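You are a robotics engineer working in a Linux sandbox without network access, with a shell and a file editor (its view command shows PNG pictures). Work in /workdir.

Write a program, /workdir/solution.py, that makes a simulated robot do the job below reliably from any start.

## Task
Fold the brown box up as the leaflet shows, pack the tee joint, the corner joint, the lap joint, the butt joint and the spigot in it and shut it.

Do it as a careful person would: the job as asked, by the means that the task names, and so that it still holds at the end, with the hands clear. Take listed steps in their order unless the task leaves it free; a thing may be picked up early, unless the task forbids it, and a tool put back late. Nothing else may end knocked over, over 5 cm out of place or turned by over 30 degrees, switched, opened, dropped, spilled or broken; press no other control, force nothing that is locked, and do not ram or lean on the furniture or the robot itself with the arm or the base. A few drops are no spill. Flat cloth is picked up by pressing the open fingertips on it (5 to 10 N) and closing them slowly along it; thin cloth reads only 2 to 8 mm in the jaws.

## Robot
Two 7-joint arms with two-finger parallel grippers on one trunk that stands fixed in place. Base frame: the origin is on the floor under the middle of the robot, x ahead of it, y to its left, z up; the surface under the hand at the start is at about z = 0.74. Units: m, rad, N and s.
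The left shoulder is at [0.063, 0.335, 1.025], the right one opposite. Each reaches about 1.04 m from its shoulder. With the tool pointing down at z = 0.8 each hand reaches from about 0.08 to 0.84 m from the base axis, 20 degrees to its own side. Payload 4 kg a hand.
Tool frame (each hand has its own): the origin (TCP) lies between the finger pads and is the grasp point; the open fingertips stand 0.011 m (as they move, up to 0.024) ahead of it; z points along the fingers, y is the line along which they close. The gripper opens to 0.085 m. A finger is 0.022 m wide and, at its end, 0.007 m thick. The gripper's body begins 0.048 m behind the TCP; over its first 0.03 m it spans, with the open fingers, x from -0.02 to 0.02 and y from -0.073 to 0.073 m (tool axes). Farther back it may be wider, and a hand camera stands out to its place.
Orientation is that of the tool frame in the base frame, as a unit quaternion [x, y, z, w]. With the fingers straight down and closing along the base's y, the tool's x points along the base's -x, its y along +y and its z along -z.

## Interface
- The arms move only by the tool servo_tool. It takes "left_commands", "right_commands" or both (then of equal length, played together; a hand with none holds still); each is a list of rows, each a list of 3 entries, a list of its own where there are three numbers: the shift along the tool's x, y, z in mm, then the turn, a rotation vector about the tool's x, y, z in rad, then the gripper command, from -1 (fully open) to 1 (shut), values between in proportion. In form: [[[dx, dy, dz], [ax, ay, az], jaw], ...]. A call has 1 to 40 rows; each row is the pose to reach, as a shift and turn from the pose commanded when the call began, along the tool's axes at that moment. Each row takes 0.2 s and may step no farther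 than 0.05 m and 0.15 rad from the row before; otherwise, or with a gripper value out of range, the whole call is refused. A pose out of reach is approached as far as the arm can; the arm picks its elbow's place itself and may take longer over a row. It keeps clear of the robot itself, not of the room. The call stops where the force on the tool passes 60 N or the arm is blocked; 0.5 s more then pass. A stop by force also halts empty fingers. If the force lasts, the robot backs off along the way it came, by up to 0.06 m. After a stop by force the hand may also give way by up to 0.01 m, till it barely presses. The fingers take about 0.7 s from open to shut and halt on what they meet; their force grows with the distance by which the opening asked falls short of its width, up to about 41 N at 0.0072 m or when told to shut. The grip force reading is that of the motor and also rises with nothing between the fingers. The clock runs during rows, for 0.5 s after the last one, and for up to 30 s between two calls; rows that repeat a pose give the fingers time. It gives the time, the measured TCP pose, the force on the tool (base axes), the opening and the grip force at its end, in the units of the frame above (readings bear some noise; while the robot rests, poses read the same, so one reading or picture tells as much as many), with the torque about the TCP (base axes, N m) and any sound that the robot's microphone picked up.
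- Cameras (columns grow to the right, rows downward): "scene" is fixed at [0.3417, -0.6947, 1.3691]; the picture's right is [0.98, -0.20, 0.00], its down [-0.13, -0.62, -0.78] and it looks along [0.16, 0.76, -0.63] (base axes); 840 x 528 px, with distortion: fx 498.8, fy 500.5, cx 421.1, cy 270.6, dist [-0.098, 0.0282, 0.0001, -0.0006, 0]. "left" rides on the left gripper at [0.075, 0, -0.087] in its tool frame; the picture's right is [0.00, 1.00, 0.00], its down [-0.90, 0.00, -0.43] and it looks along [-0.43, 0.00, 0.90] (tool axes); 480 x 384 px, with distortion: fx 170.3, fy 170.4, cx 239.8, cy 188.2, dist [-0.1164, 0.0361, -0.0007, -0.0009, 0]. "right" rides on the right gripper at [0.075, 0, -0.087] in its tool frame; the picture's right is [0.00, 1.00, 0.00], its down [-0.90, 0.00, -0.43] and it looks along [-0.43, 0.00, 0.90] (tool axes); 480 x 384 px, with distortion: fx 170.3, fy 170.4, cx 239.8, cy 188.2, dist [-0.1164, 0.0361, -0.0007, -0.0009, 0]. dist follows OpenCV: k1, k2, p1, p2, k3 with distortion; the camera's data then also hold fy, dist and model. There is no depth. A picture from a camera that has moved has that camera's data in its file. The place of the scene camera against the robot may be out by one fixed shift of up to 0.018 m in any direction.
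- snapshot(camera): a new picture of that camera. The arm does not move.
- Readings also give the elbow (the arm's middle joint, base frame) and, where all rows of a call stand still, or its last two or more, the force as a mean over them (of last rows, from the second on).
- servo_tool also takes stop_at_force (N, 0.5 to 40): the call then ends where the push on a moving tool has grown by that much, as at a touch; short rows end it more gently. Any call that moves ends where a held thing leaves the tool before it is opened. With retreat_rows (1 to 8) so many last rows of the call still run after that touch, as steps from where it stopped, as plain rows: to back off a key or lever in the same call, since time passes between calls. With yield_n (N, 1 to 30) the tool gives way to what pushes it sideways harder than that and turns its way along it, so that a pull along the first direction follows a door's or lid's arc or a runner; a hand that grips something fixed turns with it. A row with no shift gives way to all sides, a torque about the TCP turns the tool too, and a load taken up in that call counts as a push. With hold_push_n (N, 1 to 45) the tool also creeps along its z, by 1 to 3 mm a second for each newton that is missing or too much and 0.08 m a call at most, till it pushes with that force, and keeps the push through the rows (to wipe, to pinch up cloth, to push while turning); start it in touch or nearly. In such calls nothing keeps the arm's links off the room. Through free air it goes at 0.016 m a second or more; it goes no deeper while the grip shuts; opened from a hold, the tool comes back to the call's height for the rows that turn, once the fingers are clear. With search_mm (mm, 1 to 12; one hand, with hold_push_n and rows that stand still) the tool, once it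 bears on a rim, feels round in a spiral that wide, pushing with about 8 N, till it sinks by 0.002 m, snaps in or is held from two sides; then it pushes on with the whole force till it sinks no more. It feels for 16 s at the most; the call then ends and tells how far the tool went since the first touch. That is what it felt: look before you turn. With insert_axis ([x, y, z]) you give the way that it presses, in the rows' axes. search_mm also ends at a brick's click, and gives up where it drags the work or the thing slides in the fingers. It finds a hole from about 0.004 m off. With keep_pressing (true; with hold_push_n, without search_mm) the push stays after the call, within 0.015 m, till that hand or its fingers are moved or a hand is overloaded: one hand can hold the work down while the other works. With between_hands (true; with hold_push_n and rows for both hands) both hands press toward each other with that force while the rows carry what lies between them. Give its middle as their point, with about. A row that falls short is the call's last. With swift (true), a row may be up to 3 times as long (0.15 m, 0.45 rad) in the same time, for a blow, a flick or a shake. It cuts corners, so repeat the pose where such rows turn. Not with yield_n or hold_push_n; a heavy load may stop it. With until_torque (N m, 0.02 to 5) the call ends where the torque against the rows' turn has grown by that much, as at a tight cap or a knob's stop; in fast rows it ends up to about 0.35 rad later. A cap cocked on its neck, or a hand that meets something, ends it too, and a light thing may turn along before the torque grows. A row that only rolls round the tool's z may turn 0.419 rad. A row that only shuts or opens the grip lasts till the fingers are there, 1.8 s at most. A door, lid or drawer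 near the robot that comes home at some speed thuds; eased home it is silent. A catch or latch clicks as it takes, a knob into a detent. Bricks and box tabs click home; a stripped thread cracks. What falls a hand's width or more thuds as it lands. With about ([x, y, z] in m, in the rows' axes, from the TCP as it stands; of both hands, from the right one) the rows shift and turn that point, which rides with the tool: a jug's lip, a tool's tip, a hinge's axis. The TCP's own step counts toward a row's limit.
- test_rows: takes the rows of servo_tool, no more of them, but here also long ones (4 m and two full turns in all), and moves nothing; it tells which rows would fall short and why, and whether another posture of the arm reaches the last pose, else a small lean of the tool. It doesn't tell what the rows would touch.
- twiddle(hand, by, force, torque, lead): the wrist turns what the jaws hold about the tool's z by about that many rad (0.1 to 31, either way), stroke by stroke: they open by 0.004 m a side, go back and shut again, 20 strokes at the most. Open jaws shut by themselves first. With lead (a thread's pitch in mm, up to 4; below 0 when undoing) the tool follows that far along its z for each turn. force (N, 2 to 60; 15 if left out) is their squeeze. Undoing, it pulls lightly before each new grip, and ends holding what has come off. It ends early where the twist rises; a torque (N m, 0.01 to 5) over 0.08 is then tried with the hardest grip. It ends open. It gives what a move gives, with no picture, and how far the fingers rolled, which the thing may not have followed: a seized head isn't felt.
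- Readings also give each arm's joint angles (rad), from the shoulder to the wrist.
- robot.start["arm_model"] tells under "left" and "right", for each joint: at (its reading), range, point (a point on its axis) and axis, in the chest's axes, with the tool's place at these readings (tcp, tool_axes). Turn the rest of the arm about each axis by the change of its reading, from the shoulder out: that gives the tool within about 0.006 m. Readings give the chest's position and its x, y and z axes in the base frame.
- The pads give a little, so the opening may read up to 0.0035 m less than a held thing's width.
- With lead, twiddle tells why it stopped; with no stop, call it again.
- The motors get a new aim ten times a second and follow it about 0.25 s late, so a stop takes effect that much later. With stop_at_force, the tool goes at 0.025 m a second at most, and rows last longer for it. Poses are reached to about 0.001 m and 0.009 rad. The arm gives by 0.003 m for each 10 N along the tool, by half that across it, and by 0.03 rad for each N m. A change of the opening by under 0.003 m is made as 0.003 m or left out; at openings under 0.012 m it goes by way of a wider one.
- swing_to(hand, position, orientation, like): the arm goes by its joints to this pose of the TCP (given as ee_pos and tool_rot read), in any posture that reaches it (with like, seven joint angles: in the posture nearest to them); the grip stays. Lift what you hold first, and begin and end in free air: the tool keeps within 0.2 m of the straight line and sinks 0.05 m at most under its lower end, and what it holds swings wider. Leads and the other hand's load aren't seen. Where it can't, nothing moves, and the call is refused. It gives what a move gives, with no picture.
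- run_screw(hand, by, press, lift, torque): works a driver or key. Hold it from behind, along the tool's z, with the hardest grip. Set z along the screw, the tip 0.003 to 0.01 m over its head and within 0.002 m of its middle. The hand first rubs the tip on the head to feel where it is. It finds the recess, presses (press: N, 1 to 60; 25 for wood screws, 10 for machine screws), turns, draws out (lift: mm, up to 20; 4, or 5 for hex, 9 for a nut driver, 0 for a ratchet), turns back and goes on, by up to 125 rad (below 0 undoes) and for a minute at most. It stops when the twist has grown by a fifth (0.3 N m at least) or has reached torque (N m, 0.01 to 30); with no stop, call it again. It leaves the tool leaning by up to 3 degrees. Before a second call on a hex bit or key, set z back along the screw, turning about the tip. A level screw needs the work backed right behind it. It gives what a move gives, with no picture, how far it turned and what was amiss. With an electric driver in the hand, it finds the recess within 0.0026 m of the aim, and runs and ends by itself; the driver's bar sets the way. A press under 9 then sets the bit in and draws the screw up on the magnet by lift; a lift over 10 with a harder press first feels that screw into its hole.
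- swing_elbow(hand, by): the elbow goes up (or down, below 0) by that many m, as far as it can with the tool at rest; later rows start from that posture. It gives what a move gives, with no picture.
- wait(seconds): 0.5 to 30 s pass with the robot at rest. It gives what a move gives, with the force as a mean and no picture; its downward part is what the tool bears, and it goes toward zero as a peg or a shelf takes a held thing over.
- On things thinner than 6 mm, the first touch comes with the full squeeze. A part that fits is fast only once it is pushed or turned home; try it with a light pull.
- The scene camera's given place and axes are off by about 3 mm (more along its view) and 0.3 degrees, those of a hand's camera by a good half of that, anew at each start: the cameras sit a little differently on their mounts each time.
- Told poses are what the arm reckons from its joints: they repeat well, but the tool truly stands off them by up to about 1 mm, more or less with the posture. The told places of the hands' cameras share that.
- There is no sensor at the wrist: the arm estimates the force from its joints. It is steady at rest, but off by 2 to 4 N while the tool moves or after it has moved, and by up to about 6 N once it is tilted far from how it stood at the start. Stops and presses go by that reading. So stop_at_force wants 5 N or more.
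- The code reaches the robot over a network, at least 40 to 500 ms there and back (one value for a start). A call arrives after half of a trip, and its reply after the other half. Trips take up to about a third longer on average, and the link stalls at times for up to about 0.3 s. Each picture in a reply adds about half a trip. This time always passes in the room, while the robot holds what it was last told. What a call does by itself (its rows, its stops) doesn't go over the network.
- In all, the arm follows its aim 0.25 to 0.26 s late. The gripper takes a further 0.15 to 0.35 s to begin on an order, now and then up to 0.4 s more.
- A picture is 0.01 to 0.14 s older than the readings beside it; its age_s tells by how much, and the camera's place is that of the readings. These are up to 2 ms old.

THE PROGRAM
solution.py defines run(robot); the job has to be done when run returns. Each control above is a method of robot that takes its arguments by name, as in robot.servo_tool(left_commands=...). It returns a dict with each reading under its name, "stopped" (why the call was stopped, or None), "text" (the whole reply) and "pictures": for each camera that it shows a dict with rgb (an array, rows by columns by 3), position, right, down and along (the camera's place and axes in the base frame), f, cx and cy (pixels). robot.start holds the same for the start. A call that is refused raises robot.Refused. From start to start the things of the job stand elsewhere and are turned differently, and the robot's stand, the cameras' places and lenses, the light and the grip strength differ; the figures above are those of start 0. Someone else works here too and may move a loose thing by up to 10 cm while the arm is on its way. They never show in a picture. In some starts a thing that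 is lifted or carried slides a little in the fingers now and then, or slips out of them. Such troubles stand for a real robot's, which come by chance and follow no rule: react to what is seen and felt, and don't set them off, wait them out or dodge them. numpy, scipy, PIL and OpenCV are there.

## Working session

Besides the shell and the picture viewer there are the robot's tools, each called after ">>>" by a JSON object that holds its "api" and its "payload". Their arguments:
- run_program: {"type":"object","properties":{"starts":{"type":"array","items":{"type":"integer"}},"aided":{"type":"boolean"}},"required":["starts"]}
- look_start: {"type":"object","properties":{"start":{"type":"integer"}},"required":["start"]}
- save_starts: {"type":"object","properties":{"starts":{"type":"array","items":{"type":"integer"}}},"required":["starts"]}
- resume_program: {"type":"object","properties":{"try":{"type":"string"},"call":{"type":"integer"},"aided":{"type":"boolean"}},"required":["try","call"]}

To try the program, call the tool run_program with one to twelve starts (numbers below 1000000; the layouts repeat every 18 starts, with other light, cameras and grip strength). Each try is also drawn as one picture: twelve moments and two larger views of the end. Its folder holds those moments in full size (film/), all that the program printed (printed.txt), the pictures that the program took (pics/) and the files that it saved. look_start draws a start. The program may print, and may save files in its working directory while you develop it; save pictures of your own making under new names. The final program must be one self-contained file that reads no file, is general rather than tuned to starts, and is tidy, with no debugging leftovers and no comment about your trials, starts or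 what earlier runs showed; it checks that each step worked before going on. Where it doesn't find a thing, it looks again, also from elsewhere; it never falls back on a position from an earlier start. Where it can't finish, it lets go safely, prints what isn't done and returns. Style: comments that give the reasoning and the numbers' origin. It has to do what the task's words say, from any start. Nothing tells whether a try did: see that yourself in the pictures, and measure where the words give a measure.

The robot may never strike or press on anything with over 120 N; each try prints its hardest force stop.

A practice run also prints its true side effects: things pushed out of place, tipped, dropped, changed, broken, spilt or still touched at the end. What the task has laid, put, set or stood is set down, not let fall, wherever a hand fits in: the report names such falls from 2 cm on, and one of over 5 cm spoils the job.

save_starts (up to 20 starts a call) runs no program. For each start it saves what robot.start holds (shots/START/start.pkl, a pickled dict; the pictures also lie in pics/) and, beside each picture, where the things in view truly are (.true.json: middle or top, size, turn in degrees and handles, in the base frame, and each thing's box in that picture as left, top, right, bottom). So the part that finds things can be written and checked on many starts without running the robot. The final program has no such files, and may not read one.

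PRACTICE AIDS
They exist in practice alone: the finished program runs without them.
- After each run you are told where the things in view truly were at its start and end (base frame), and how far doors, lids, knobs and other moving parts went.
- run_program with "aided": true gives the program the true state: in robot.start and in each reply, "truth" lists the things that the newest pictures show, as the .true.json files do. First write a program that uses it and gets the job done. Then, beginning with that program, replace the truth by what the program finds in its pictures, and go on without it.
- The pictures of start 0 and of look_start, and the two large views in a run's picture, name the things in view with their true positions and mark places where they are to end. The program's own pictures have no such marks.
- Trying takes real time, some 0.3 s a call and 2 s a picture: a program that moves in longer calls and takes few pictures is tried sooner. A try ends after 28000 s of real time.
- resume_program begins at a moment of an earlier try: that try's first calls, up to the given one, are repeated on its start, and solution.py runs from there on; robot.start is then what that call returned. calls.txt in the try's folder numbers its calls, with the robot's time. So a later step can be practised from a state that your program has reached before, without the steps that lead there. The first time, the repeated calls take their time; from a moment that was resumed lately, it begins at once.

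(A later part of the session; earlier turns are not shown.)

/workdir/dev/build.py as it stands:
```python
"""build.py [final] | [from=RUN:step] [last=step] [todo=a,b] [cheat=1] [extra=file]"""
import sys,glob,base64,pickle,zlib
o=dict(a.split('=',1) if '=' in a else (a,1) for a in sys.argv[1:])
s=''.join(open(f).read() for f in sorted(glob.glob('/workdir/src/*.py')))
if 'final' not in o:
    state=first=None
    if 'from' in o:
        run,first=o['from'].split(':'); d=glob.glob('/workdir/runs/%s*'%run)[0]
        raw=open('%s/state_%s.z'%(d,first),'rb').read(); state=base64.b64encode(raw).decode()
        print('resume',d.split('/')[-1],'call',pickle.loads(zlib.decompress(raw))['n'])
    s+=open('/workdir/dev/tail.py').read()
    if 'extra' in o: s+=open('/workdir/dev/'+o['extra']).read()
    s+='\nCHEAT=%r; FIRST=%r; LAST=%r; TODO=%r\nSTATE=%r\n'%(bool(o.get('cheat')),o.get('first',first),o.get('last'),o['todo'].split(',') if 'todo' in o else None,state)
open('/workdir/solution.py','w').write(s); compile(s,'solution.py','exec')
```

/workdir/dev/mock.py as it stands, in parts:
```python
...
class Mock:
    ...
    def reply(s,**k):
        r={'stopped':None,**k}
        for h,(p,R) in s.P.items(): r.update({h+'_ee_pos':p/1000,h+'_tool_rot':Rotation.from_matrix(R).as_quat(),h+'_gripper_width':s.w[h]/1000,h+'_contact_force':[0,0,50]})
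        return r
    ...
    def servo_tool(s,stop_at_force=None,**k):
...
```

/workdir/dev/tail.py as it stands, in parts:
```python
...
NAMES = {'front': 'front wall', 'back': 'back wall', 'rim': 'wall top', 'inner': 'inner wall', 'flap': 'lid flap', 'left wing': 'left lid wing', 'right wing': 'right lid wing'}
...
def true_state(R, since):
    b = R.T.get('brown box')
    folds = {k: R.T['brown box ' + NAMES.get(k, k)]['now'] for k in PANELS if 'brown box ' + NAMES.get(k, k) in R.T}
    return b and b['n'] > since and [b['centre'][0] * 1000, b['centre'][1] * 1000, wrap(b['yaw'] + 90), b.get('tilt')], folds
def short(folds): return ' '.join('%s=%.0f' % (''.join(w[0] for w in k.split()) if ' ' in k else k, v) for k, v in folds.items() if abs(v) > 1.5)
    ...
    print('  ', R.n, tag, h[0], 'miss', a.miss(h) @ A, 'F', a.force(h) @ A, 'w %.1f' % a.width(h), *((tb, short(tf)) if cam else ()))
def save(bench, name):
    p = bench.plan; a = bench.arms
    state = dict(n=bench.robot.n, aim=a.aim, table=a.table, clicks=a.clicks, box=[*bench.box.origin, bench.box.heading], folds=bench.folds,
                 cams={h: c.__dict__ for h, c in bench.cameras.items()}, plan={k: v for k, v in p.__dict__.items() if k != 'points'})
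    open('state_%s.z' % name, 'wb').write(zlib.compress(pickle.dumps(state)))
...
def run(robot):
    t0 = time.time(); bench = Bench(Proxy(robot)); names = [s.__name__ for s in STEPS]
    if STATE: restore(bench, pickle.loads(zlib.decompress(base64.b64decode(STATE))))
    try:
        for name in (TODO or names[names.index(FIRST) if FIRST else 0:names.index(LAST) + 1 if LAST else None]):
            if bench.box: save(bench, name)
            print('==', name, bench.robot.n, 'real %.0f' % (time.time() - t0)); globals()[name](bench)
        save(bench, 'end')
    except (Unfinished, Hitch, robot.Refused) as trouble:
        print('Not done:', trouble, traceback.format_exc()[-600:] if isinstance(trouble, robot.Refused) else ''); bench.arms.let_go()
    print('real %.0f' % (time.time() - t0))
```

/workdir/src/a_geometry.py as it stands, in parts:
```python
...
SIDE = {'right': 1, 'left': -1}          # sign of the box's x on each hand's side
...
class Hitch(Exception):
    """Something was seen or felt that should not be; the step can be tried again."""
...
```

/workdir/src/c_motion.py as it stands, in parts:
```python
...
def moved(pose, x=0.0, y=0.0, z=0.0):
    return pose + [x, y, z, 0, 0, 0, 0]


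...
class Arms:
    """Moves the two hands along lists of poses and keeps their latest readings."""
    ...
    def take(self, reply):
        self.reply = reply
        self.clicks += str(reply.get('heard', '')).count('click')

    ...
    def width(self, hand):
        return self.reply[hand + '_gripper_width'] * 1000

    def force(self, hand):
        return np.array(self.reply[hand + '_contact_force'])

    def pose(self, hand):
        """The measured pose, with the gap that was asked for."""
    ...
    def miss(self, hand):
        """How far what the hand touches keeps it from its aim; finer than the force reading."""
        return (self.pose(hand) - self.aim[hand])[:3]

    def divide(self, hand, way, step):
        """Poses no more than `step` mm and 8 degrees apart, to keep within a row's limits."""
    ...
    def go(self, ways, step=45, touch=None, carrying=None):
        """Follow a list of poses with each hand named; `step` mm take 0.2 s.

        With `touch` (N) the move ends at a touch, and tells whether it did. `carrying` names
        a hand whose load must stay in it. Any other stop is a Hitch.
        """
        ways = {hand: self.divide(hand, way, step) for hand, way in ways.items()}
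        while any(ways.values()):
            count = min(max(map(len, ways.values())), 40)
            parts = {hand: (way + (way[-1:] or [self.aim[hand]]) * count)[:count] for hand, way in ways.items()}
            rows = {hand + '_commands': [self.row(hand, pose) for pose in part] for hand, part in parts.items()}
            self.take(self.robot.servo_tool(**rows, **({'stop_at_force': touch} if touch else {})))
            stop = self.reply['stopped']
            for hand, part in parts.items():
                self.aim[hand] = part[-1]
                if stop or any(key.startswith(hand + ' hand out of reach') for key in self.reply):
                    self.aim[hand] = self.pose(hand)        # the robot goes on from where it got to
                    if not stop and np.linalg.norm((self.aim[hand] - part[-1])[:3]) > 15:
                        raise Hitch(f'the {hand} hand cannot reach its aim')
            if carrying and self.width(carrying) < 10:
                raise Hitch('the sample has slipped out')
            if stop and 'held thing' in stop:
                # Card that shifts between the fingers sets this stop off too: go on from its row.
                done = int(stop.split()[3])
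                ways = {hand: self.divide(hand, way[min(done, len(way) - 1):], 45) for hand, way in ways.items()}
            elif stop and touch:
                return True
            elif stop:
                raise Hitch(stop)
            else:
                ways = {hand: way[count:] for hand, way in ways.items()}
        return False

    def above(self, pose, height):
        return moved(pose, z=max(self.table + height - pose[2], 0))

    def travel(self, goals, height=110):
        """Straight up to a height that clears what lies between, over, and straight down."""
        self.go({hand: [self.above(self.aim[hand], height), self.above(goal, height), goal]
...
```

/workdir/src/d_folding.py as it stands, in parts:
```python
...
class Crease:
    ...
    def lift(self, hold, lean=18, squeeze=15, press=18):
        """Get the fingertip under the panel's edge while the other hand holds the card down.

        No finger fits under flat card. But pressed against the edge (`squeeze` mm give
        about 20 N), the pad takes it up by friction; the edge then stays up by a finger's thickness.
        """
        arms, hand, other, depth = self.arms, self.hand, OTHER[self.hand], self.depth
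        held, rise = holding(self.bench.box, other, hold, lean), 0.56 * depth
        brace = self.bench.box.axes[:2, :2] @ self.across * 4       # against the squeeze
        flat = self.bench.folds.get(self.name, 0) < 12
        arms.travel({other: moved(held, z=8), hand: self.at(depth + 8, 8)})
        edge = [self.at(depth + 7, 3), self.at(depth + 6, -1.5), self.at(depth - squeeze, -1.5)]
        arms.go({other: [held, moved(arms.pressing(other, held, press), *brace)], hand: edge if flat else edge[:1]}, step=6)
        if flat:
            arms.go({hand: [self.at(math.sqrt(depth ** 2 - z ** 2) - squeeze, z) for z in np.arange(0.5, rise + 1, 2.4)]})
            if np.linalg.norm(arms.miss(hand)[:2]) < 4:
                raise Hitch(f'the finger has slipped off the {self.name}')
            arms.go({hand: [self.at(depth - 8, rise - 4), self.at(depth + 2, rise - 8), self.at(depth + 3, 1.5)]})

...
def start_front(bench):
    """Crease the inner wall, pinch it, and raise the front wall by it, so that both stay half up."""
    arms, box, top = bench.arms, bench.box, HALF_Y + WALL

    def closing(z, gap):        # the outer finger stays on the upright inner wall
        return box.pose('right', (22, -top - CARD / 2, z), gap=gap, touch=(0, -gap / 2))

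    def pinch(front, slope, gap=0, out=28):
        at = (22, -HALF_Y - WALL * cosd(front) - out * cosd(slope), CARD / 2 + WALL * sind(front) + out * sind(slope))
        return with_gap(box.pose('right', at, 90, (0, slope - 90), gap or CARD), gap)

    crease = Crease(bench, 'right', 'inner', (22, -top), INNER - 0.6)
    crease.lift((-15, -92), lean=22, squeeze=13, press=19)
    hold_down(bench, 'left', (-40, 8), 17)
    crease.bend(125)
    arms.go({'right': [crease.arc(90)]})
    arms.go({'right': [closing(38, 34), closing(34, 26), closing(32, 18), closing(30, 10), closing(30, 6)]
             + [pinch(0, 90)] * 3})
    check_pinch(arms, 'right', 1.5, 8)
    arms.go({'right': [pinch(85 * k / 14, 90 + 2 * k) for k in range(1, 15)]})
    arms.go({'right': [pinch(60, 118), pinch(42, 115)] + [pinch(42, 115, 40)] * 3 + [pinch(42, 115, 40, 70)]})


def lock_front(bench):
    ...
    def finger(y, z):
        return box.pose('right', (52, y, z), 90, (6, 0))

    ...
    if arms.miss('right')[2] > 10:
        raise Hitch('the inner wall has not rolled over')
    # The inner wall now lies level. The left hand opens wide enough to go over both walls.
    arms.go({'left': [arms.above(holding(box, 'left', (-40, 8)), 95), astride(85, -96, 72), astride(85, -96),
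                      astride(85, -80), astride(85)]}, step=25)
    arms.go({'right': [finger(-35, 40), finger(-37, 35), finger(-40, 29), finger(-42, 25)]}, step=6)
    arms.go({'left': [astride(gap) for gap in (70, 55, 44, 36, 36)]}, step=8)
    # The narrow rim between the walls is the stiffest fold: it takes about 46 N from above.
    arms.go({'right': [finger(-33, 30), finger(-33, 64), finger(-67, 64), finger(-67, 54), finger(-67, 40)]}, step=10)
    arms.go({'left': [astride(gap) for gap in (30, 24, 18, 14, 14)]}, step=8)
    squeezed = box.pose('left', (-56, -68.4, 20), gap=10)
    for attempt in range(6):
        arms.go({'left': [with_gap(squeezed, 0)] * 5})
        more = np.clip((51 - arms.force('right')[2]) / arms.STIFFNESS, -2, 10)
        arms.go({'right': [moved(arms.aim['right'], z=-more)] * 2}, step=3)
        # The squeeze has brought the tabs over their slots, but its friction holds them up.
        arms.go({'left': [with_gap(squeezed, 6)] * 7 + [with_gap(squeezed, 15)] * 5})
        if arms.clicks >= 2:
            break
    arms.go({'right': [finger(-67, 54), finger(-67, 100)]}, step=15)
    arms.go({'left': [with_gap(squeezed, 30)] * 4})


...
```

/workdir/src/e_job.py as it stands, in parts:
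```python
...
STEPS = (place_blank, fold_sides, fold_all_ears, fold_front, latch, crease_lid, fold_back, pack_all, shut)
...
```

>>> {"api": "run_program", "payload": {"starts": [18,19], "aided": true}}

```text
start 18: the program ran to its end; ended at 547 s after 241 calls; force stops 1, the hardest at 60 N; side effects: none; picture: runs/053_start18/film.png
truly, at the start (base frame, m): brown box middle [0.466, 0.001, 0.741], turned -76.0 degrees; tee joint middle [0.466, 0.427, 0.75], turned 27.0 degrees; brown box inside top [0.468, 0.001, 0.743], turned -76.0 degrees; corner joint middle [0.557, 0.215, 0.75], turned -56.0 degrees; lap joint middle [0.472, 0.324, 0.748], turned 4.0 degrees; butt joint middle [0.445, -0.353, 0.747], turned -83.0 degrees; spigot middle [0.453, -0.209, 0.75], turned -157.0 degrees; brown box right side middle [0.497, -0.121, 0.741], turned to 0.0 degrees (shut 90.0, open 0.0); brown box right back ear middle [0.589, -0.097, 0.741], turned to 0.0 degrees (shut 90.0, open 0.0); brown box right front ear middle [0.402, -0.145, 0.741], turned to -0.0 degrees (shut 90.0, open 0.0); brown box back wall middle [0.559, 0.024, 0.741], turned to -0.0 degrees (shut 90.0, open 0.0); brown box right lid wing middle [0.678, -0.064, 0.741], turned to 0.0 degrees (shut 90.0, open 0.0); brown box front wall middle [0.373, -0.023, 0.741], turned to -0.0 degrees (shut 90.0, open 0.0); brown box left back ear middle [0.527, 0.146, 0.741], turned to 0.0 degrees (shut 90.0, open 0.0); brown box wall top middle [0.347, -0.029, 0.741], turned to -0.0 degrees (shut 90.0, open 0.0); brown box left lid wing middle [0.621, 0.159, 0.741], turned to 0.0 degrees (shut 90.0, open 0.0)
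truly, at the end (base frame, m): brown box middle [0.497, 0.06, 0.741], turned -56.0 degrees; tee joint middle [0.466, 0.427, 0.75], turned 27.0 degrees; brown box inside top [0.498, 0.061, 0.743], turned -56.0 degrees; corner joint middle [0.474, 0.269, 0.75], turned -12.0 degrees; lap joint middle [0.472, 0.324, 0.748], turned 4.0 degrees; butt joint middle [0.445, -0.353, 0.747], turned -83.0 degrees; spigot middle [0.505, -0.277, 0.75], turned -157.0 degrees; brown box left back ear middle [0.511, 0.162, 0.767], turned to 87.9 degrees (shut 90.0, open 0.0); brown box right front ear middle [0.48, -0.038, 0.765], turned to 89.5 degrees (shut 90.0, open 0.0); brown box left side middle [0.439, 0.145, 0.766], turned to 86.5 degrees (shut 90.0, open 0.0); brown box right side middle [0.554, -0.024, 0.766], turned to 91.9 degrees (shut 90.0, open 0.0); brown box inner wall middle [0.383, -0.018, 0.775], turned to -0.8 degrees (shut 90.0, open 0.0); brown box left lid wing middle [0.589, 0.261, 0.742], turned to 0.6 degrees (shut 90.0, open 0.0); brown box wall top middle [0.397, -0.008, 0.754], turned to 38.7 degrees (shut 90.0, open 0.0); brown box left front ear middle [0.399, 0.082, 0.767], turned to 89.2 degrees (shut 90.0, open 0.0); brown box front wall middle [0.418, 0.006, 0.747], turned to 12.3 degrees (shut 90.0, open 0.0)
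truly, parts that move: brown box right side turns from 90 (shut) to 0 (open) degrees: 0 at the start, -0.1 to 154.7 on the way, 91.9 at the end; brown box right back ear turns from 90 (shut) to 0 (open) degrees: 0 at the start, -58.8 to 172 on the way, 87.6 at the end; brown box right front ear turns from 90 (shut) to 0 (open) degrees: -0 at the start, -58.8 to 172 on the way, 89.5 at the end; brown box back wall turns from 90 (shut) to 0 (open) degrees: -0 at the start, -0.4 to 1.1 on the way, 0 at the end; brown box right lid wing turns from 90 (shut) to 0 (open) degrees: 0 at the start, 0 to 0 on the way, 0 at the end; brown box front wall turns from 90 (shut) to 0 (open) degrees: -0 at the start, -0.8 to 90.8 on the way, 12.3 at the end; brown box left back ear turns from 90 (shut) to 0 (open) degrees: 0 at the start, -63 to 172 on the way, 87.9 at the end; brown box wall top turns from 90 (shut) to 0 (open) degrees: -0 at the start, -0 to 102.1 on the way, 38.7 at the end
== place_blank 0 real 0
survey 17 [465.8   1.4 739.9] 14.2 edge 285.0 leaflet 790.0 [ 446. -353.] [ 453. -204.] [468. 426.] [474. 329.] [560. 218.]
  aim off left [-1.7 -0.3  0.3 -0.1 -0.1 -0.1  0. ]
look 33 t=70 [465.9   1.8] 13.9  n 281 0 | err [-0.1  0.8] -0.1  
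look 41 t=90 [450.1  -0.4] 0.1  n 238 0 | err [0.1 0.6] 0.1  
== fold_sides 41 real 160
look 52 t=127 [450.2  -1.3] 0.2 right side=96 n 257 1 | err [ 0.2 -0.3] 0.2  rs=92 rbe=-32 rfe=-32
look 63 t=163 [450.5  -0.9] 0.1 left side=95 n 257 4 | err [0.5 0.1] 0.1  rs=92 rbe=-32 rfe=-32 ls=93 lbe=-34 lfe=-34
== fold_all_ears 63 real 308
look 75 t=185 [450.2  -1.3] 0.1 left front ear=86 left back ear=87 n 295 4 | err [ 0.2 -0.3] 0.1  rs=92 rbe=-32 rfe=-32 ls=86 lbe=89 lfe=89
look 87 t=207 [450.1  -1. ] 0.1 right front ear=86 right back ear=87 n 326 0 | err [ 0.1 -0. ] 0.1  rs=81 rbe=89 rfe=89 ls=86 lbe=89 lfe=89
look 93 t=215 [450.2  -1.5] 0.1  n 344 0 | err [0.2 0.5] 0.1  rs=92 rbe=89 rfe=89 ls=92 lbe=89 lfe=89
== fold_front 93 real 397
look 108 t=248 [449.5  -1.5] 0.3 front=44 inner=55 n 348 0 | err [-0.5  0.5] 0.3  front=38 rim=50 inner=8 rs=92 rbe=89 rfe=89 ls=92 lbe=89 lfe=89
== latch 108 real 451
  STOP 134 stopped in row 2 (right hand): the force on the tool passed its limit at 60 N (the readings are from after the stop); the commanded pose is now the me
While locking the front wall: stopped in row 2 (right hand): the force on the tool passed its limit at 60 N (the readings are from after the stop); the commanded pose is now the measured one
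  aim off right [ 2.1  0.7 -1.   0.1  0.5  0.1  0. ]
look 140 t=324 [462.    5.1] 3.1  n 9 339 | err [-34.  -50.9] -29.9  front=10 rim=50 rs=91 rbe=89 rfe=88 ls=86 lbe=88 lfe=58
  CHEAT
  aim off left [-1.4 -1.1  1.8  0.1 -0.9 -0.2  0. ]
look 173 t=397 [496.6  59. ] 33.4  n 316 5 | err [-0.4  0. ] -0.6  front=12 rim=40 rs=92 rbe=89 rfe=90 ls=87 lbe=88 lfe=89
look 206 t=470 [495.1  57.9] 32.8  n 305 5 | err [-0.9 -0.1] -0.2  front=12 rim=39 rs=91 rbe=89 rfe=90 ls=86 lbe=88 lfe=88
look 239 t=541 [496.2  59.9] 33.7  n 304 6 | err [-0.8 -0.1] -0.3  front=12 rim=39 rs=92 rbe=89 rfe=90 ls=86 lbe=88 lfe=89
Not done: locking the front wall has not worked 
real 938

start 19: the program ran to its end; ended at 530 s after 238 calls; force stops 0; side effects: none; picture: runs/053_start19/film.png
truly, at the start (base frame, m): brown box middle [0.611, 0.029, 0.741], turned 55.0 degrees; tee joint middle [0.507, 0.435, 0.75], turned 61.0 degrees; brown box inside top [0.61, 0.03, 0.743], turned 55.0 degrees; corner joint middle [0.697, 0.216, 0.75], turned 87.0 degrees; lap joint middle [0.495, 0.316, 0.748], turned 30.0 degrees; butt joint middle [0.416, -0.203, 0.747], turned 18.0 degrees; spigot middle [0.483, -0.177, 0.75], turned -3.0 degrees; brown box left side middle [0.54, -0.074, 0.741], turned to 0.0 degrees (shut 90.0, open 0.0); brown box left front ear middle [0.62, -0.129, 0.741], turned to -0.0 degrees (shut 90.0, open 0.0); brown box right lid wing middle [0.521, 0.231, 0.741], turned to 0.0 degrees (shut 90.0, open 0.0); brown box left back ear middle [0.462, -0.02, 0.741], turned to 0.0 degrees (shut 90.0, open 0.0); brown box right back ear middle [0.604, 0.187, 0.741], turned to 0.0 degrees (shut 90.0, open 0.0); brown box lid flap middle [0.387,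 0.184, 0.741], turned to 0.0 degrees (shut 90.0, open 0.0); brown box front wall middle [0.69, -0.025, 0.741], turned to -0.0 degrees (shut 90.0, open 0.0); brown box wall top middle [0.713, -0.041, 0.741], turned to -0.0 degrees (shut 90.0, open 0.0); brown box lid middle [0.458, 0.135, 0.741], turned to 0.0 degrees (shut 90.0, open 0.0)
truly, at the end (base frame, m): brown box middle [0.501, 0.021, 0.741], turned -68.0 degrees; tee joint middle [0.507, 0.435, 0.75], turned 61.0 degrees; brown box inside top [0.503, 0.021, 0.743], turned -68.0 degrees; corner joint middle [0.699, 0.258, 0.75], turned 87.0 degrees; lap joint middle [0.485, 0.339, 0.748], turned 32.0 degrees; butt joint middle [0.398, -0.297, 0.747], turned 18.0 degrees; spigot middle [0.49, -0.32, 0.75], turned -3.0 degrees; brown box inner wall middle [0.413, -0.015, 0.809], turned to 0.9 degrees (shut 90.0, open 0.0); brown box left side middle [0.463, 0.114, 0.766], turned to 90.9 degrees (shut 90.0, open 0.0); brown box right front ear middle [0.465, -0.072, 0.765], turned to 90.1 degrees (shut 90.0, open 0.0); brown box left back ear middle [0.537, 0.115, 0.765], turned to 89.0 degrees (shut 90.0, open 0.0); brown box right side middle [0.539, -0.073, 0.766], turned to 90.8 degrees (shut 90.0, open 0.0); brown box wall top middle [0.408, -0.017, 0.782], turned to 50.1 degrees (shut 90.0, open 0.0); brown box left front ear middle [0.411, 0.062, 0.765], turned to 89.2 degrees (shut 90.0, open 0.0); brown box front wall middle [0.421, -0.012, 0.76], turned to 51.3 degrees (shut 90.0, open 0.0); brown box right back ear middle [0.593, -0.022, 0.765], turned to 89.0 degrees (shut 90.0, open 0.0)
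truly, parts that move: brown box left side turns from 90 (shut) to 0 (open) degrees: 0 at the start, -0.1 to 157.5 on the way, 90.9 at the end; brown box left front ear turns from 90 (shut) to 0 (open) degrees: -0 at the start, -68.1 to 171.9 on the way, 89.2 at the end; brown box right lid wing turns from 90 (shut) to 0 (open) degrees: 0 at the start, 0 to 0 on the way, 0 at the end; brown box left back ear turns from 90 (shut) to 0 (open) degrees: 0 at the start, -68 to 172 on the way, 89 at the end; brown box right back ear turns from 90 (shut) to 0 (open) degrees: 0 at the start, -59.6 to 172 on the way, 89 at the end; brown box lid flap turns from 90 (shut) to 0 (open) degrees: 0 at the start, 0 to 0 on the way, -0 at the end; brown box front wall turns from 90 (shut) to 0 (open) degrees: -0 at the start, -0 to 90.9 on the way, 51.3 at the end; brown box wall top turns from 90 (shut) to 0 (open) degrees: -0 at the start, -0 to 104.9 on the way, 50.1 at the end
lbe=-38 lfe=-38
== fold_all_ears 115 real 465
look 127 t=296 [450.8  -1.2] 0.4 left front ear=86 left back ear=85 n 260 2 | err [ 0.8 -0.2] 0.4  rs=92 rbe=-32 rfe=-32 ls=85 lbe=89 lfe=89
look 139 t=319 [451.1  -0.6] 0.3 right front ear=87 right back ear=89 n 259 0 | err [ 1.1 -0.6] 0.3  rs=79 rbe=90 rfe=90 ls=85 lbe=89 lfe=89
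look 145 t=328 [451.7  -1.7] 0.3  n 316 0 | err [ 1.7 -0.7] 0.3  rs=92 rbe=90 rfe=90 ls=92 lbe=89 lfe=89
== fold_front 145 real 540
  STOP 148 stopped in row 3 (right hand): the held thing left the tool; the commanded pose is now the measured one
While raising the front wall: the finger has slipped off the inner
  aim off left [ 4.6 -2.3 17.  -0.2 -1.8  1.   0. ]
look 155 t=350 [454.7   0.5] 1.2 front=1 inner=12 n 301 0 | err [0.7 0.5] 0.2  rs=92 rbe=90 rfe=90 ls=92 lbe=89 lfe=89
  STOP 158 stopped in row 4 (right hand): the held thing left the tool; the commanded pose is now the measured one
While raising the front wall: the finger has slipped off the inner
  aim off left [ 3.8 -1.2 17.  -0.3 -1.2  1.2  0. ]
look 165 t=372 [457.6   1.8] 1.8 front=1 inner=12 n 318 0 | err [ 0.6 -0.2] -0.2  rs=92 rbe=90 rfe=90 ls=92 lbe=89 lfe=89
  STOP 168 stopped in row 3 (right hand): the held thing left the tool; the commanded pose is now the measured one
While raising the front wall: the right hand reads 0 mm, not 1.5 to 8
  aim off left [ 3.1 -2.1 16.8 -0.3 -1.6  1.4  0. ]
look 181 t=405 [467.3   5.1] 3.5 front=1 inner=5 n 301 0 | err [0.3 0.1] 0.5  rs=92 rbe=90 rfe=90 ls=92 lbe=89 lfe=89
look 196 t=436 [468.    5.4] 3.6 front=40 inner=-1 n 314 8 | err [1.  0.4] 0.6  front=39 rim=52 inner=3 rs=92 rbe=90 rfe=90 ls=92 lbe=89 lfe=89
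== latch 196 real 656
While locking the front wall: the inner wall has not rolled over
look 206 t=457 [477.9   8.6] 8.7  n 297 16 | err [ 0.9 -0.4] -0.3  front=47 rim=52 rs=92 rbe=89 rfe=90 ls=92 lbe=89 lfe=89
While locking the front wall: the inner wall has not rolled over
look 216 t=479 [486.5  12.1] 13.3  n 282 37 | err [0.5 0.1] 0.3  front=50 rim=51 rs=91 rbe=89 rfe=90 ls=91 lbe=89 lfe=89
While locking the front wall: the inner wall has not rolled over
look 226 t=502 [494.2  16.2] 17.7  n 308 50 | err [ 0.2 -0.8] -0.3  front=51 rim=50 rs=91 rbe=89 rfe=90 ls=91 lbe=89 lfe=89
While locking the front wall: the inner wall has not rolled over
look 236 t=524 [501.7  20.2] 22.0  n 317 58 | err [ 0.7 -0.8] -0.0  front=51 rim=50 rs=91 rbe=89 rfe=90 ls=91 lbe=89 lfe=89
Not done: locking the front wall has not worked 
real 823
```

```bash
cd /workdir; head -32 runs/053_start19/printed.txt | cut -c1-200; ls runs/053_start18/film; sed -n '93,110p' runs/053_start18/calls.txt
```

```text
== place_blank 0 real 0
survey 17 [611.1  29.4 739.7] 145.5 edge 335.0 leaflet 835.0 [ 417. -203.] [ 485. -173.] [496. 320.] [509. 435.] [699. 217.]
look 69 t=130 [612.   29.6] 145.7  n 354 0 | err [1.  0.6] 0.7  
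look 77 t=153 [545.5 -51.6] 120.0  n 365 0 | err [0.5 0.4] -0.0  
look 85 t=178 [478.7 -47.3] 51.9  n 353 0 | err [ 0.7 -0.3] -0.1  
look 93 t=202 [450.7  -0.9] 0.3  n 173 0 | err [0.7 0.1] 0.3  
== fold_sides 93 real 353
look 104 t=237 [450.6  -1.5] 0.5 right side=95 n 256 2 | err [ 0.6 -0.5] 0.5  rs=92 rbe=-32 rfe=-32
look 115 t=272 [450.8  -1.2] 0.4 left side=96 n 267 5 | err [ 0.8 -0.2] 0.4  rs=92 rbe=-32 rfe=-32 ls=94 lbe=-38 lfe=-38
== fold_all_ears 115 real 465
look 127 t=296 [450.8  -1.2] 0.4 left front ear=86 left back ear=85 n 260 2 | err [ 0.8 -0.2] 0.4  rs=92 rbe=-32 rfe=-32 ls=85 lbe=89 lfe=89
look 139 t=319 [451.1  -0.6] 0.3 right front ear=87 right back ear=89 n 259 0 | err [ 1.1 -0.6] 0.3  rs=79 rbe=90 rfe=90 ls=85 lbe=89 lfe=89
look 145 t=328 [451.7  -1.7] 0.3  n 316 0 | err [ 1.7 -0.7] 0.3  rs=92 rbe=90 rfe=90 ls=92 lbe=89 lfe=89
== fold_front 145 real 540
  STOP 148 stopped in row 3 (right hand): the held thing left the tool; the commanded pose is now the measured one
While raising the front wall: the finger has slipped off the inner
  aim off left [ 4.6 -2.3 17.  -0.2 -1.8  1.   0. ]
look 155 t=350 [454.7   0.5] 1.2 front=1 inner=12 n 301 0 | err [0.7 0.5] 0.2  rs=92 rbe=90 rfe=90 ls=92 lbe=89 lfe=89
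  STOP 158 stopped in row 4 (right hand): the held thing left the tool; the commanded pose is now the measured one
While raising the front wall: the finger has slipped off the inner
  aim off left [ 3.8 -1.2 17.  -0.3 -1.2  1.2  0. ]
look 165 t=372 [457.6   1.8] 1.8 front=1 inner=12 n 318 0 | err [ 0.6 -0.2] -0.2  rs=92 rbe=90 rfe=90 ls=92 lbe=89 lfe=89
  STOP 168 stopped in row 3 (right hand): the held thing left the tool; the commanded pose is now the measured one
While raising the front wall: the right hand reads 0 mm, not 1.5 to 8
  aim off left [ 3.1 -2.1 16.8 -0.3 -1.6  1.4  0. ]
look 181 t=405 [467.3   5.1] 3.5 front=1 inner=5 n 301 0 | err [0.3 0.1] 0.5  rs=92 rbe=90 rfe=90 ls=92 lbe=89 lfe=89
look 196 t=436 [468.    5.4] 3.6 front=40 inner=-1 n 314 8 | err [1.  0.4] 0.6  front=39 rim=52 inner=3 rs=92 rbe=90 rfe=90 ls=92 lbe=89 lfe=89
== latch 196 real 656
While locking the front wall: the inner wall has not rolled over
look 206 t=457 [477.9   8.6] 8.7  n 297 16 | err [ 0.9 -0.4] -0.3  front=47 rim=52 rs=92 rbe=89 rfe=90 ls=92 lbe=89 lfe=89
While locking the front wall: the inner wall has not rolled over
look 216 t=479 [486.5  12.1] 13.3  n 282 37 | err [0.5 0.1] 0.3  front=50 rim=51 rs=91 rbe=89 rfe=90 ls=91 lbe=89 lfe=89
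00_0s.png
01_32s.png
02_58s.png
03_89s.png
04_119s.png
05_156s.png
06_188s.png
07_234s.png
08_294s.png
09_368s.png
10_457s.png
11_547s.png
93 215.7 s snapshot
94 218.6 s servo_tool
95 220.9 s servo_tool
96 224.3 s servo_tool
97 226.2 s servo_tool
98 228.2 s servo_tool
99 230.1 s servo_tool
100 233.8 s servo_tool
101 235.4 s servo_tool
102 237.7 s servo_tool
103 241.2 s servo_tool
104 243.1 s servo_tool
105 246.3 s servo_tool
106 247.6 s wait
107 247.7 s snapshot
108 248.0 s snapshot
109 250.3 s servo_tool
110 252.2 s servo_tool
```

View /workdir/runs/053_start18/film.png

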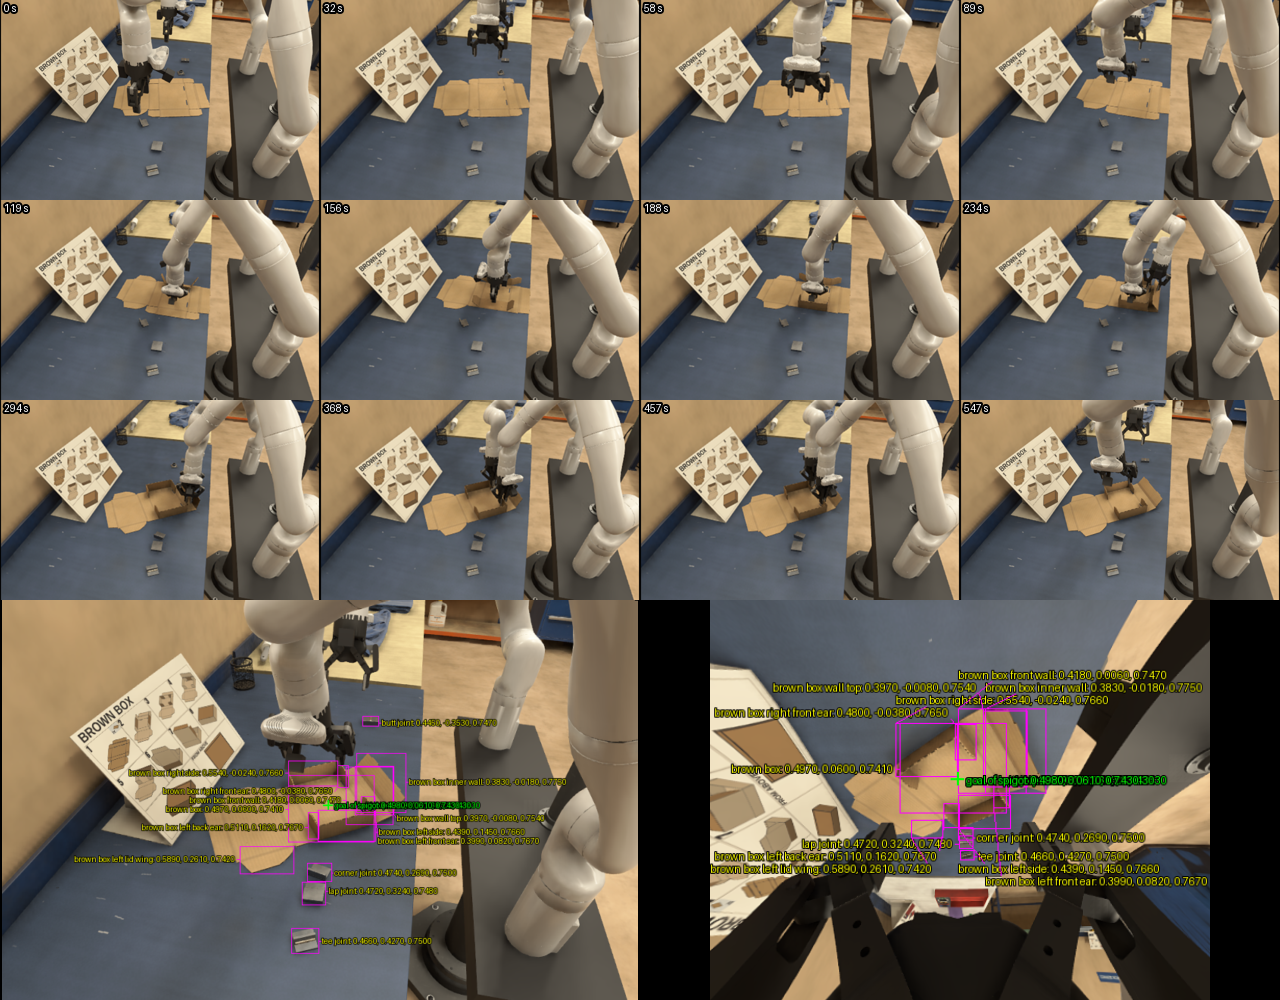

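```bash
cd /workdir; python3 - <<'E'
s=open('src/c_motion.py').read()
a=s.index("        ways = {hand: self.divide(hand, way, step) for hand, way in ways.items()}"); b=s.index("    def above(self")
s=s[:a]+'''        ways = {hand: self.divide(hand, way, step) for hand, way in ways.items()}
        for _ in range(12):         # far more calls than the longest move takes
            count = min(max(map(len, ways.values())), 40)
            if not count:
                return False
            meant = {hand: (ways.get(hand) or [self.aim[hand]]) for hand in SIDE}
            meant = {hand: way + way[-1:] * (count - len(way)) for hand, way in meant.items()}
            rows = {hand + '_commands': [self.row(hand, pose) for pose in meant[hand][:count]] for hand in ways}
            self.take(self.robot.servo_tool(**rows, **({'stop_at_force': touch} if touch else {})))
            stop = self.reply['stopped']
            for hand in SIDE:
                # A stop drops the aims of both hands: the robot goes on from where it got to.
                self.aim[hand] = meant[hand][count - 1]
                if stop or any(key.startswith(hand + ' hand out of reach') for key in self.reply):
                    if not stop and np.linalg.norm(self.miss(hand)) > 15:
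                        self.aim[hand] = self.pose(hand)
                        raise Hitch(f'the {hand} hand cannot reach its aim')
                    self.aim[hand] = self.pose(hand)
            if carrying and self.width(carrying) < 10:
                raise Hitch('the sample has slipped out')
            if not stop:
                ways = {hand: way[count:] for hand, way in ways.items()}
            elif 'held thing' in stop:      # card that shifts at a finger sets this stop off too
                row = int(stop.split()[3])
                ways = {hand: self.divide(hand, way[row - 1:], 45) for hand, way in meant.items()}
            elif touch:
                return True
            else:
                raise Hitch(stop)
        raise Hitch('the move keeps stopping')

'''+s[b:]
open('src/c_motion.py','w').write(s)
s=open('src/d_folding.py').read()
s=s.replace("crease.lift((-15, -92), lean=22, squeeze=13, press=19)","crease.lift((-15, -top - 1), lean=28, squeeze=14, press=19)")
open('src/d_folding.py','w').write(s)
s=open('dev/tail.py').read()
s=s.replace("def save(bench, name):",'''_go = Arms.go
BENCH = []
def go(self, ways, *a, **k):
    try: return _go(self, ways, *a, **k)
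    finally:
        st = traceback.extract_stack(); f = st[-2]
        if TRACE and f.name in TRACE:
            R = self.robot; n = R.n; A = BENCH[0].box.axes
            for c in CAMS: R.snapshot(camera=c)
            tb, tf = true_state(R, n); tf = {k: v for k, v in tf.items() if R.T['brown box ' + NAMES.get(k, k)]['n'] > n and not (' ' in k and 'wing' not in k and 86 < v < 94)}
            print(' %d %s:%d' % (n, f.name, f.lineno - [x for x in range(f.lineno, 0, -1) if ('def ' + f.name + '(') in SRC[x - 1]][0]),
                  *['%s m%s F%s w%.1f' % (h[0], np.round(self.miss(h) @ A).astype(int), np.round(self.force(h) @ A).astype(int), self.width(h)) for h in SIDE], tb and np.round(tb[:3]).astype(int), 'tilt' if tb and tb[3] else '', short(tf))
Arms.go = go
def save(bench, name):''').replace("names = [s.__name__ for s in STEPS]","names = [s.__name__ for s in STEPS]; BENCH.append(bench)")
open('dev/tail.py','w').write(s)
s=open('dev/build.py').read()
s=s.replace("    s+='\\nCHEAT","    s+='\\nSRC=%r\\nTRACE=%r; CAMS=%r'%([l if 'def ' in l else '' for l in s.split('\\n')],o['trace'].split(',') if 'trace' in o else None,o.get('cams','right').split(','))\n    s+='\\nCHEAT")
open('dev/build.py','w').write(s)
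E
python3 dev/build.py cheat=1 from=053_start19:fold_front last=latch trace=lift,bend,start_front,lock_front
```

```text
resume 053_start19 call 145
```

>>> {"api": "resume_program", "payload": {"try": "053_start19", "call": 145, "aided": true}}

```text
start 19: the program ran to its end; ended at 416 s after 59 calls; force stops 0; side effects: none; picture: runs/054_start19/film.png
truly, at the start (base frame, m): brown box middle [0.611, 0.029, 0.741], turned 55.0 degrees; tee joint middle [0.507, 0.435, 0.75], turned 61.0 degrees; brown box inside top [0.61, 0.03, 0.743], turned 55.0 degrees; corner joint middle [0.697, 0.216, 0.75], turned 87.0 degrees; lap joint middle [0.495, 0.316, 0.748], turned 30.0 degrees; butt joint middle [0.416, -0.203, 0.747], turned 18.0 degrees; spigot middle [0.483, -0.177, 0.75], turned -3.0 degrees; brown box left side middle [0.54, -0.074, 0.741], turned to 0.0 degrees (shut 90.0, open 0.0); brown box left front ear middle [0.62, -0.129, 0.741], turned to -0.0 degrees (shut 90.0, open 0.0); brown box right lid wing middle [0.521, 0.231, 0.741], turned to 0.0 degrees (shut 90.0, open 0.0); brown box left back ear middle [0.462, -0.02, 0.741], turned to 0.0 degrees (shut 90.0, open 0.0); brown box right back ear middle [0.604, 0.187, 0.741], turned to 0.0 degrees (shut 90.0, open 0.0); brown box lid flap middle [0.387, 0.184, 0.741], turned to 0.0 degrees (shut 90.0, open 0.0); brown box front wall middle [0.69, -0.025, 0.741], turned to -0.0 degrees (shut 90.0, open 0.0); brown box wall top middle [0.713, -0.041, 0.741], turned to -0.0 degrees (shut 90.0, open 0.0); brown box lid middle [0.458, 0.135, 0.741], turned to 0.0 degrees (shut 90.0, open 0.0)
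truly, at the end (base frame, m): brown box middle [0.443, -0.005, 0.742], turned -96.0 degrees; tee joint middle [0.507, 0.435, 0.75], turned 61.0 degrees; brown box inside top [0.445, -0.005, 0.743], turned -96.0 degrees; corner joint middle [0.699, 0.258, 0.75], turned 87.0 degrees; lap joint middle [0.485, 0.339, 0.748], turned 32.0 degrees; butt joint middle [0.398, -0.297, 0.747], turned 18.0 degrees; spigot middle [0.49, -0.32, 0.75], turned -3.0 degrees; brown box right side middle [0.433, -0.105, 0.766], turned to 91.6 degrees (shut 90.0, open 0.0); brown box left side middle [0.453, 0.095, 0.766], turned to 91.6 degrees (shut 90.0, open 0.0); brown box right back ear middle [0.504, -0.085, 0.765], turned to 89.5 degrees (shut 90.0, open 0.0); brown box left back ear middle [0.519, 0.062, 0.765], turned to 88.9 degrees (shut 90.0, open 0.0); brown box wall top middle [0.375, 0.002, 0.789], turned to 93.5 degrees (shut 90.0, open 0.0); brown box inner wall middle [0.379, 0.001, 0.766], turned to 85.6 degrees (shut 90.0, open 0.0); brown box front wall middle [0.372, 0.002, 0.766], turned to 89.4 degrees (shut 90.0, open 0.0); brown box back wall middle [0.538, -0.015, 0.742], turned to -0.1 degrees (shut 90.0, open 0.0); brown box right lid wing middle [0.62, -0.139, 0.742], turned to 0.0 degrees (shut 90.0, open 0.0)
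truly, parts that move: brown box left side turns from 90 (shut) to 0 (open) degrees: 0 at the start, -0.1 to 157.5 on the way, 91.6 at the end; brown box left front ear turns from 90 (shut) to 0 (open) degrees: -0 at the start, -68.1 to 171.9 on the way, 89.6 at the end; brown box right lid wing turns from 90 (shut) to 0 (open) degrees: 0 at the start, 0 to 0 on the way, 0 at the end; brown box left back ear turns from 90 (shut) to 0 (open) degrees: 0 at the start, -68 to 172 on the way, 88.9 at the end; brown box right back ear turns from 90 (shut) to 0 (open) degrees: 0 at the start, -59.6 to 172 on the way, 89.5 at the end; brown box lid flap turns from 90 (shut) to 0 (open) degrees: 0 at the start, 0 to 0 on the way, -0 at the end; brown box front wall turns from 90 (shut) to 0 (open) degrees: -0 at the start, -0.3 to 90.7 on the way, 89.4 at the end; brown box wall top turns from 90 (shut) to 0 (open) degrees: -0 at the start, -0.5 to 95 on the way, 93.5 at the end
40.9 l m[ 4  5 17] F[ 1  1 30] w0.0 [449   2   0]  front=4 rim=5 inner=91
 160 start_front:16 r m[-1 -5  3] F[ -1 -10   8] w3.6 l m[ 4  5 17] F[ 1  1 30] w0.0 [449   2   0]  inner=93
 162 start_front:19 r m[-1 -3  4] F[ 0 -6 10] w5.3 l m[ 4  6 17] F[ 1  1 30] w0.0 [450   2   0]  front=76 rim=2 inner=51
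 164 start_front:20 r m[0 0 0] F[-1  1  1] w39.9 l m[ 4  6 17] F[ 1  1 30] w0.0 [450   2   0]  front=36 inner=60
look 169 t=364 [450.3   2.7] 0.6 front=37 inner=0 n 315 0 | err [0.3 0.7] 0.6  front=36 inner=60 rs=92 rbe=90 rfe=90 ls=92 lbe=89 lfe=89
== latch 169 real 95
 173 lock_front:12 r m[0 1 0] F[-2 -3  4] w0.0 l m[ 4  6 17] F[ 1  0 30] w0.0 [450   2   1]  front=90 rim=8 inner=104
 175 lock_front:17 r m[0 1 0] F[-2 -3  4] w0.0 l m[ 0  0 -2] F[ 0  1 -1] w85.1 [450   2   1]  front=89 rim=8 inner=104
 177 lock_front:19 r m[0 2 2] F[-3  0  5] w0.0 l m[ 0  0 -2] F[ 0  0 -1] w85.1 [450   2   1]  front=89 rim=9 inner=134
 179 lock_front:20 r m[0 2 0] F[-2  2  4] w0.0 l m[ 1  1 -1] F[0 3 0] w36.0 [452  -1  -3]  front=89 rim=8 inner=136
 181 lock_front:22 r m[-1  4 12] F[ 2 -1 24] w0.0 l m[1 1 0] F[1 3 2] w36.0 [452  -1  -3] tilt front=89 rim=8 inner=135
 183 lock_front:23 r m[-2  6 10] F[ 1  2 22] w0.0 l m[ 0  0 -1] F[0 1 0] w17.2 [448   2  -1] tilt front=91 rim=33 inner=132 back=-2
 185 lock_front:26 r m[-1  7  8] F[ 0  4 18] w0.0 l m[ 0 -1 -1] F[ 1 -2  0] w11.2 [447   2  -1] tilt front=91 rim=51 inner=125 back=-2
 187 lock_front:28 r m[-2  8 18] F[ 3  2 36] w0.0 l m[ 0 -2 -1] F[ 0 -2  1] w9.2 [447   2  -1] tilt front=91 rim=58 inner=121
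 189 lock_front:30 r m[-2  8 17] F[ 2  3 34] w0.0 l m[ 0  0 -1] F[1 1 0] w14.9 [447   2  -1] tilt front=90 rim=70 inner=109
 191 lock_front:26 r m[-2  8 17] F[ 2  3 33] w0.0 l m[ 0 -2 -1] F[ 0 -1  0] w9.6 [447   2  -1]  front=90 rim=70 inner=110
 193 lock_front:28 r m[-2  9 25] F[ 6  1 50] w0.0 l m[ 0 -2 -1] F[ 0 -1  0] w9.6 [447   2  -1]  front=90 rim=71 inner=109
  HEARD 195 click, click
 195 lock_front:30 r m[-2  9 22] F[ 4  2 47] w0.0 l m[ 0  0 -1] F[0 2 0] w14.9 [447   3  -1]  front=90 rim=95 inner=86
 197 lock_front:33 r m[ 0  0 -1] F[-1 -1  1] w0.0 l m[ 0  1 -1] F[0 1 0] w14.9 [443  -5  -6]  front=89 rim=94 inner=86
 199 lock_front:34 r m[ 0  0 -1] F[-1 -1  1] w0.0 l m[ 0  1 -1] F[0 1 0] w30.0 [443  -5  -6]  front=89 rim=94 inner=86
  aim off left [ 0.4 -0.7 -1.9 -0.1  0.  -0.3  0. ]
look 204 t=416 [443.9  -4.8] -5.5  n 383 0 | err [0.9 0.2] 0.5  front=89 rim=94 inner=86 rs=92 rbe=90 rfe=90 ls=92 lbe=89 lfe=90
real 203
```

```bash
cd /workdir; head -9 runs/054_start19/printed.txt | cut -c1-200; python3 - <<'E'
s=open('src/d_folding.py').read()
s=s.replace("flat = self.bench.folds.get(self.name, 0) < 12","flat = self.bench.folds.get(self.name, 0) < 25")
s=s.replace("finger(-33, 64), finger(-67, 64), finger(-67, 54), finger(-67, 40)]","finger(-33, 66), finger(-71, 66), finger(-71, 58), finger(-71, 42)]")
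s=s.replace("""        more = np.clip((51 - arms.force('right')[2]) / arms.STIFFNESS, -2, 10)
        arms.go({'right': [moved(arms.aim['right'], z=-more)] * 2}, step=3)
""","""        for _ in range(2):
            more = np.clip((52 - arms.force('right')[2]) / arms.STIFFNESS, -2, 12)
            arms.go({'right': [moved(arms.aim['right'], z=-more)] * 2}, step=3)
""")
s=s.replace("""    arms.go({'right': [finger(-67, 54), finger(-67, 100)]}, step=15)
""","""    arms.go({'right': [arms.pose('right'), moved(arms.pose('right'), z=50)]}, step=15)
""")
open('src/d_folding.py','w').write(s)
E
python3 dev/build.py cheat=1 from=053_start18:fold_front trace=lock_front,shut_lid,raise_back
```

```text
== fold_front 145 real 0
 147 lift:12 r m[  1 -14  -1] F[ -4 -24   2] w42.9 l m[ 6  9 18] F[ 6  8 40] w0.0 [451  -1   0]  
  STOP 149 stopped in row 3 (right hand): the held thing left the tool; the commanded pose is now the measured one
 150 lift:14 r m[ 1 -9 -1] F[ -2 -19   1] w42.9 l m[ 6 10 19] F[ 5 10 45] w0.0 [453   0   1]  rim=8 inner=35
 152 lift:17 r m[ 0  0 -1] F[-2 -2  1] w40.9 l m[ 6  9 18] F[ 4  7 45] w0.0 [453   0   1]  inner=13
 156 bend:2 r m[ 0 -2  0] F[-2 -6  1] w41.3 l m[ 5  5 17] F[ 1  1 30] w0.0 [449   2   0]  front=10 rim=12 inner=117
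 158 start_front:15 r m[0 0 0] F[-1 -2  0] w40.9 l m[ 4  5 17] F[ 1  1 30] w0.0 [449   2   0]  front=4 rim=5 inner=91
 160 start_front:16 r m[-1 -5  3] F[ -1 -10   8] w3.6 l m[ 4  5 17] F[ 1  1 30] w0.0 [449   2   0]  inner=93
 162 start_front:19 r m[-1 -3  4] F[ 0 -6 10] w5.3 l m[ 4  6 17] F[ 1  1 30] w0.0 [450   2   0]  front=76 rim=2 inner=51
resume 053_start18 call 93
```

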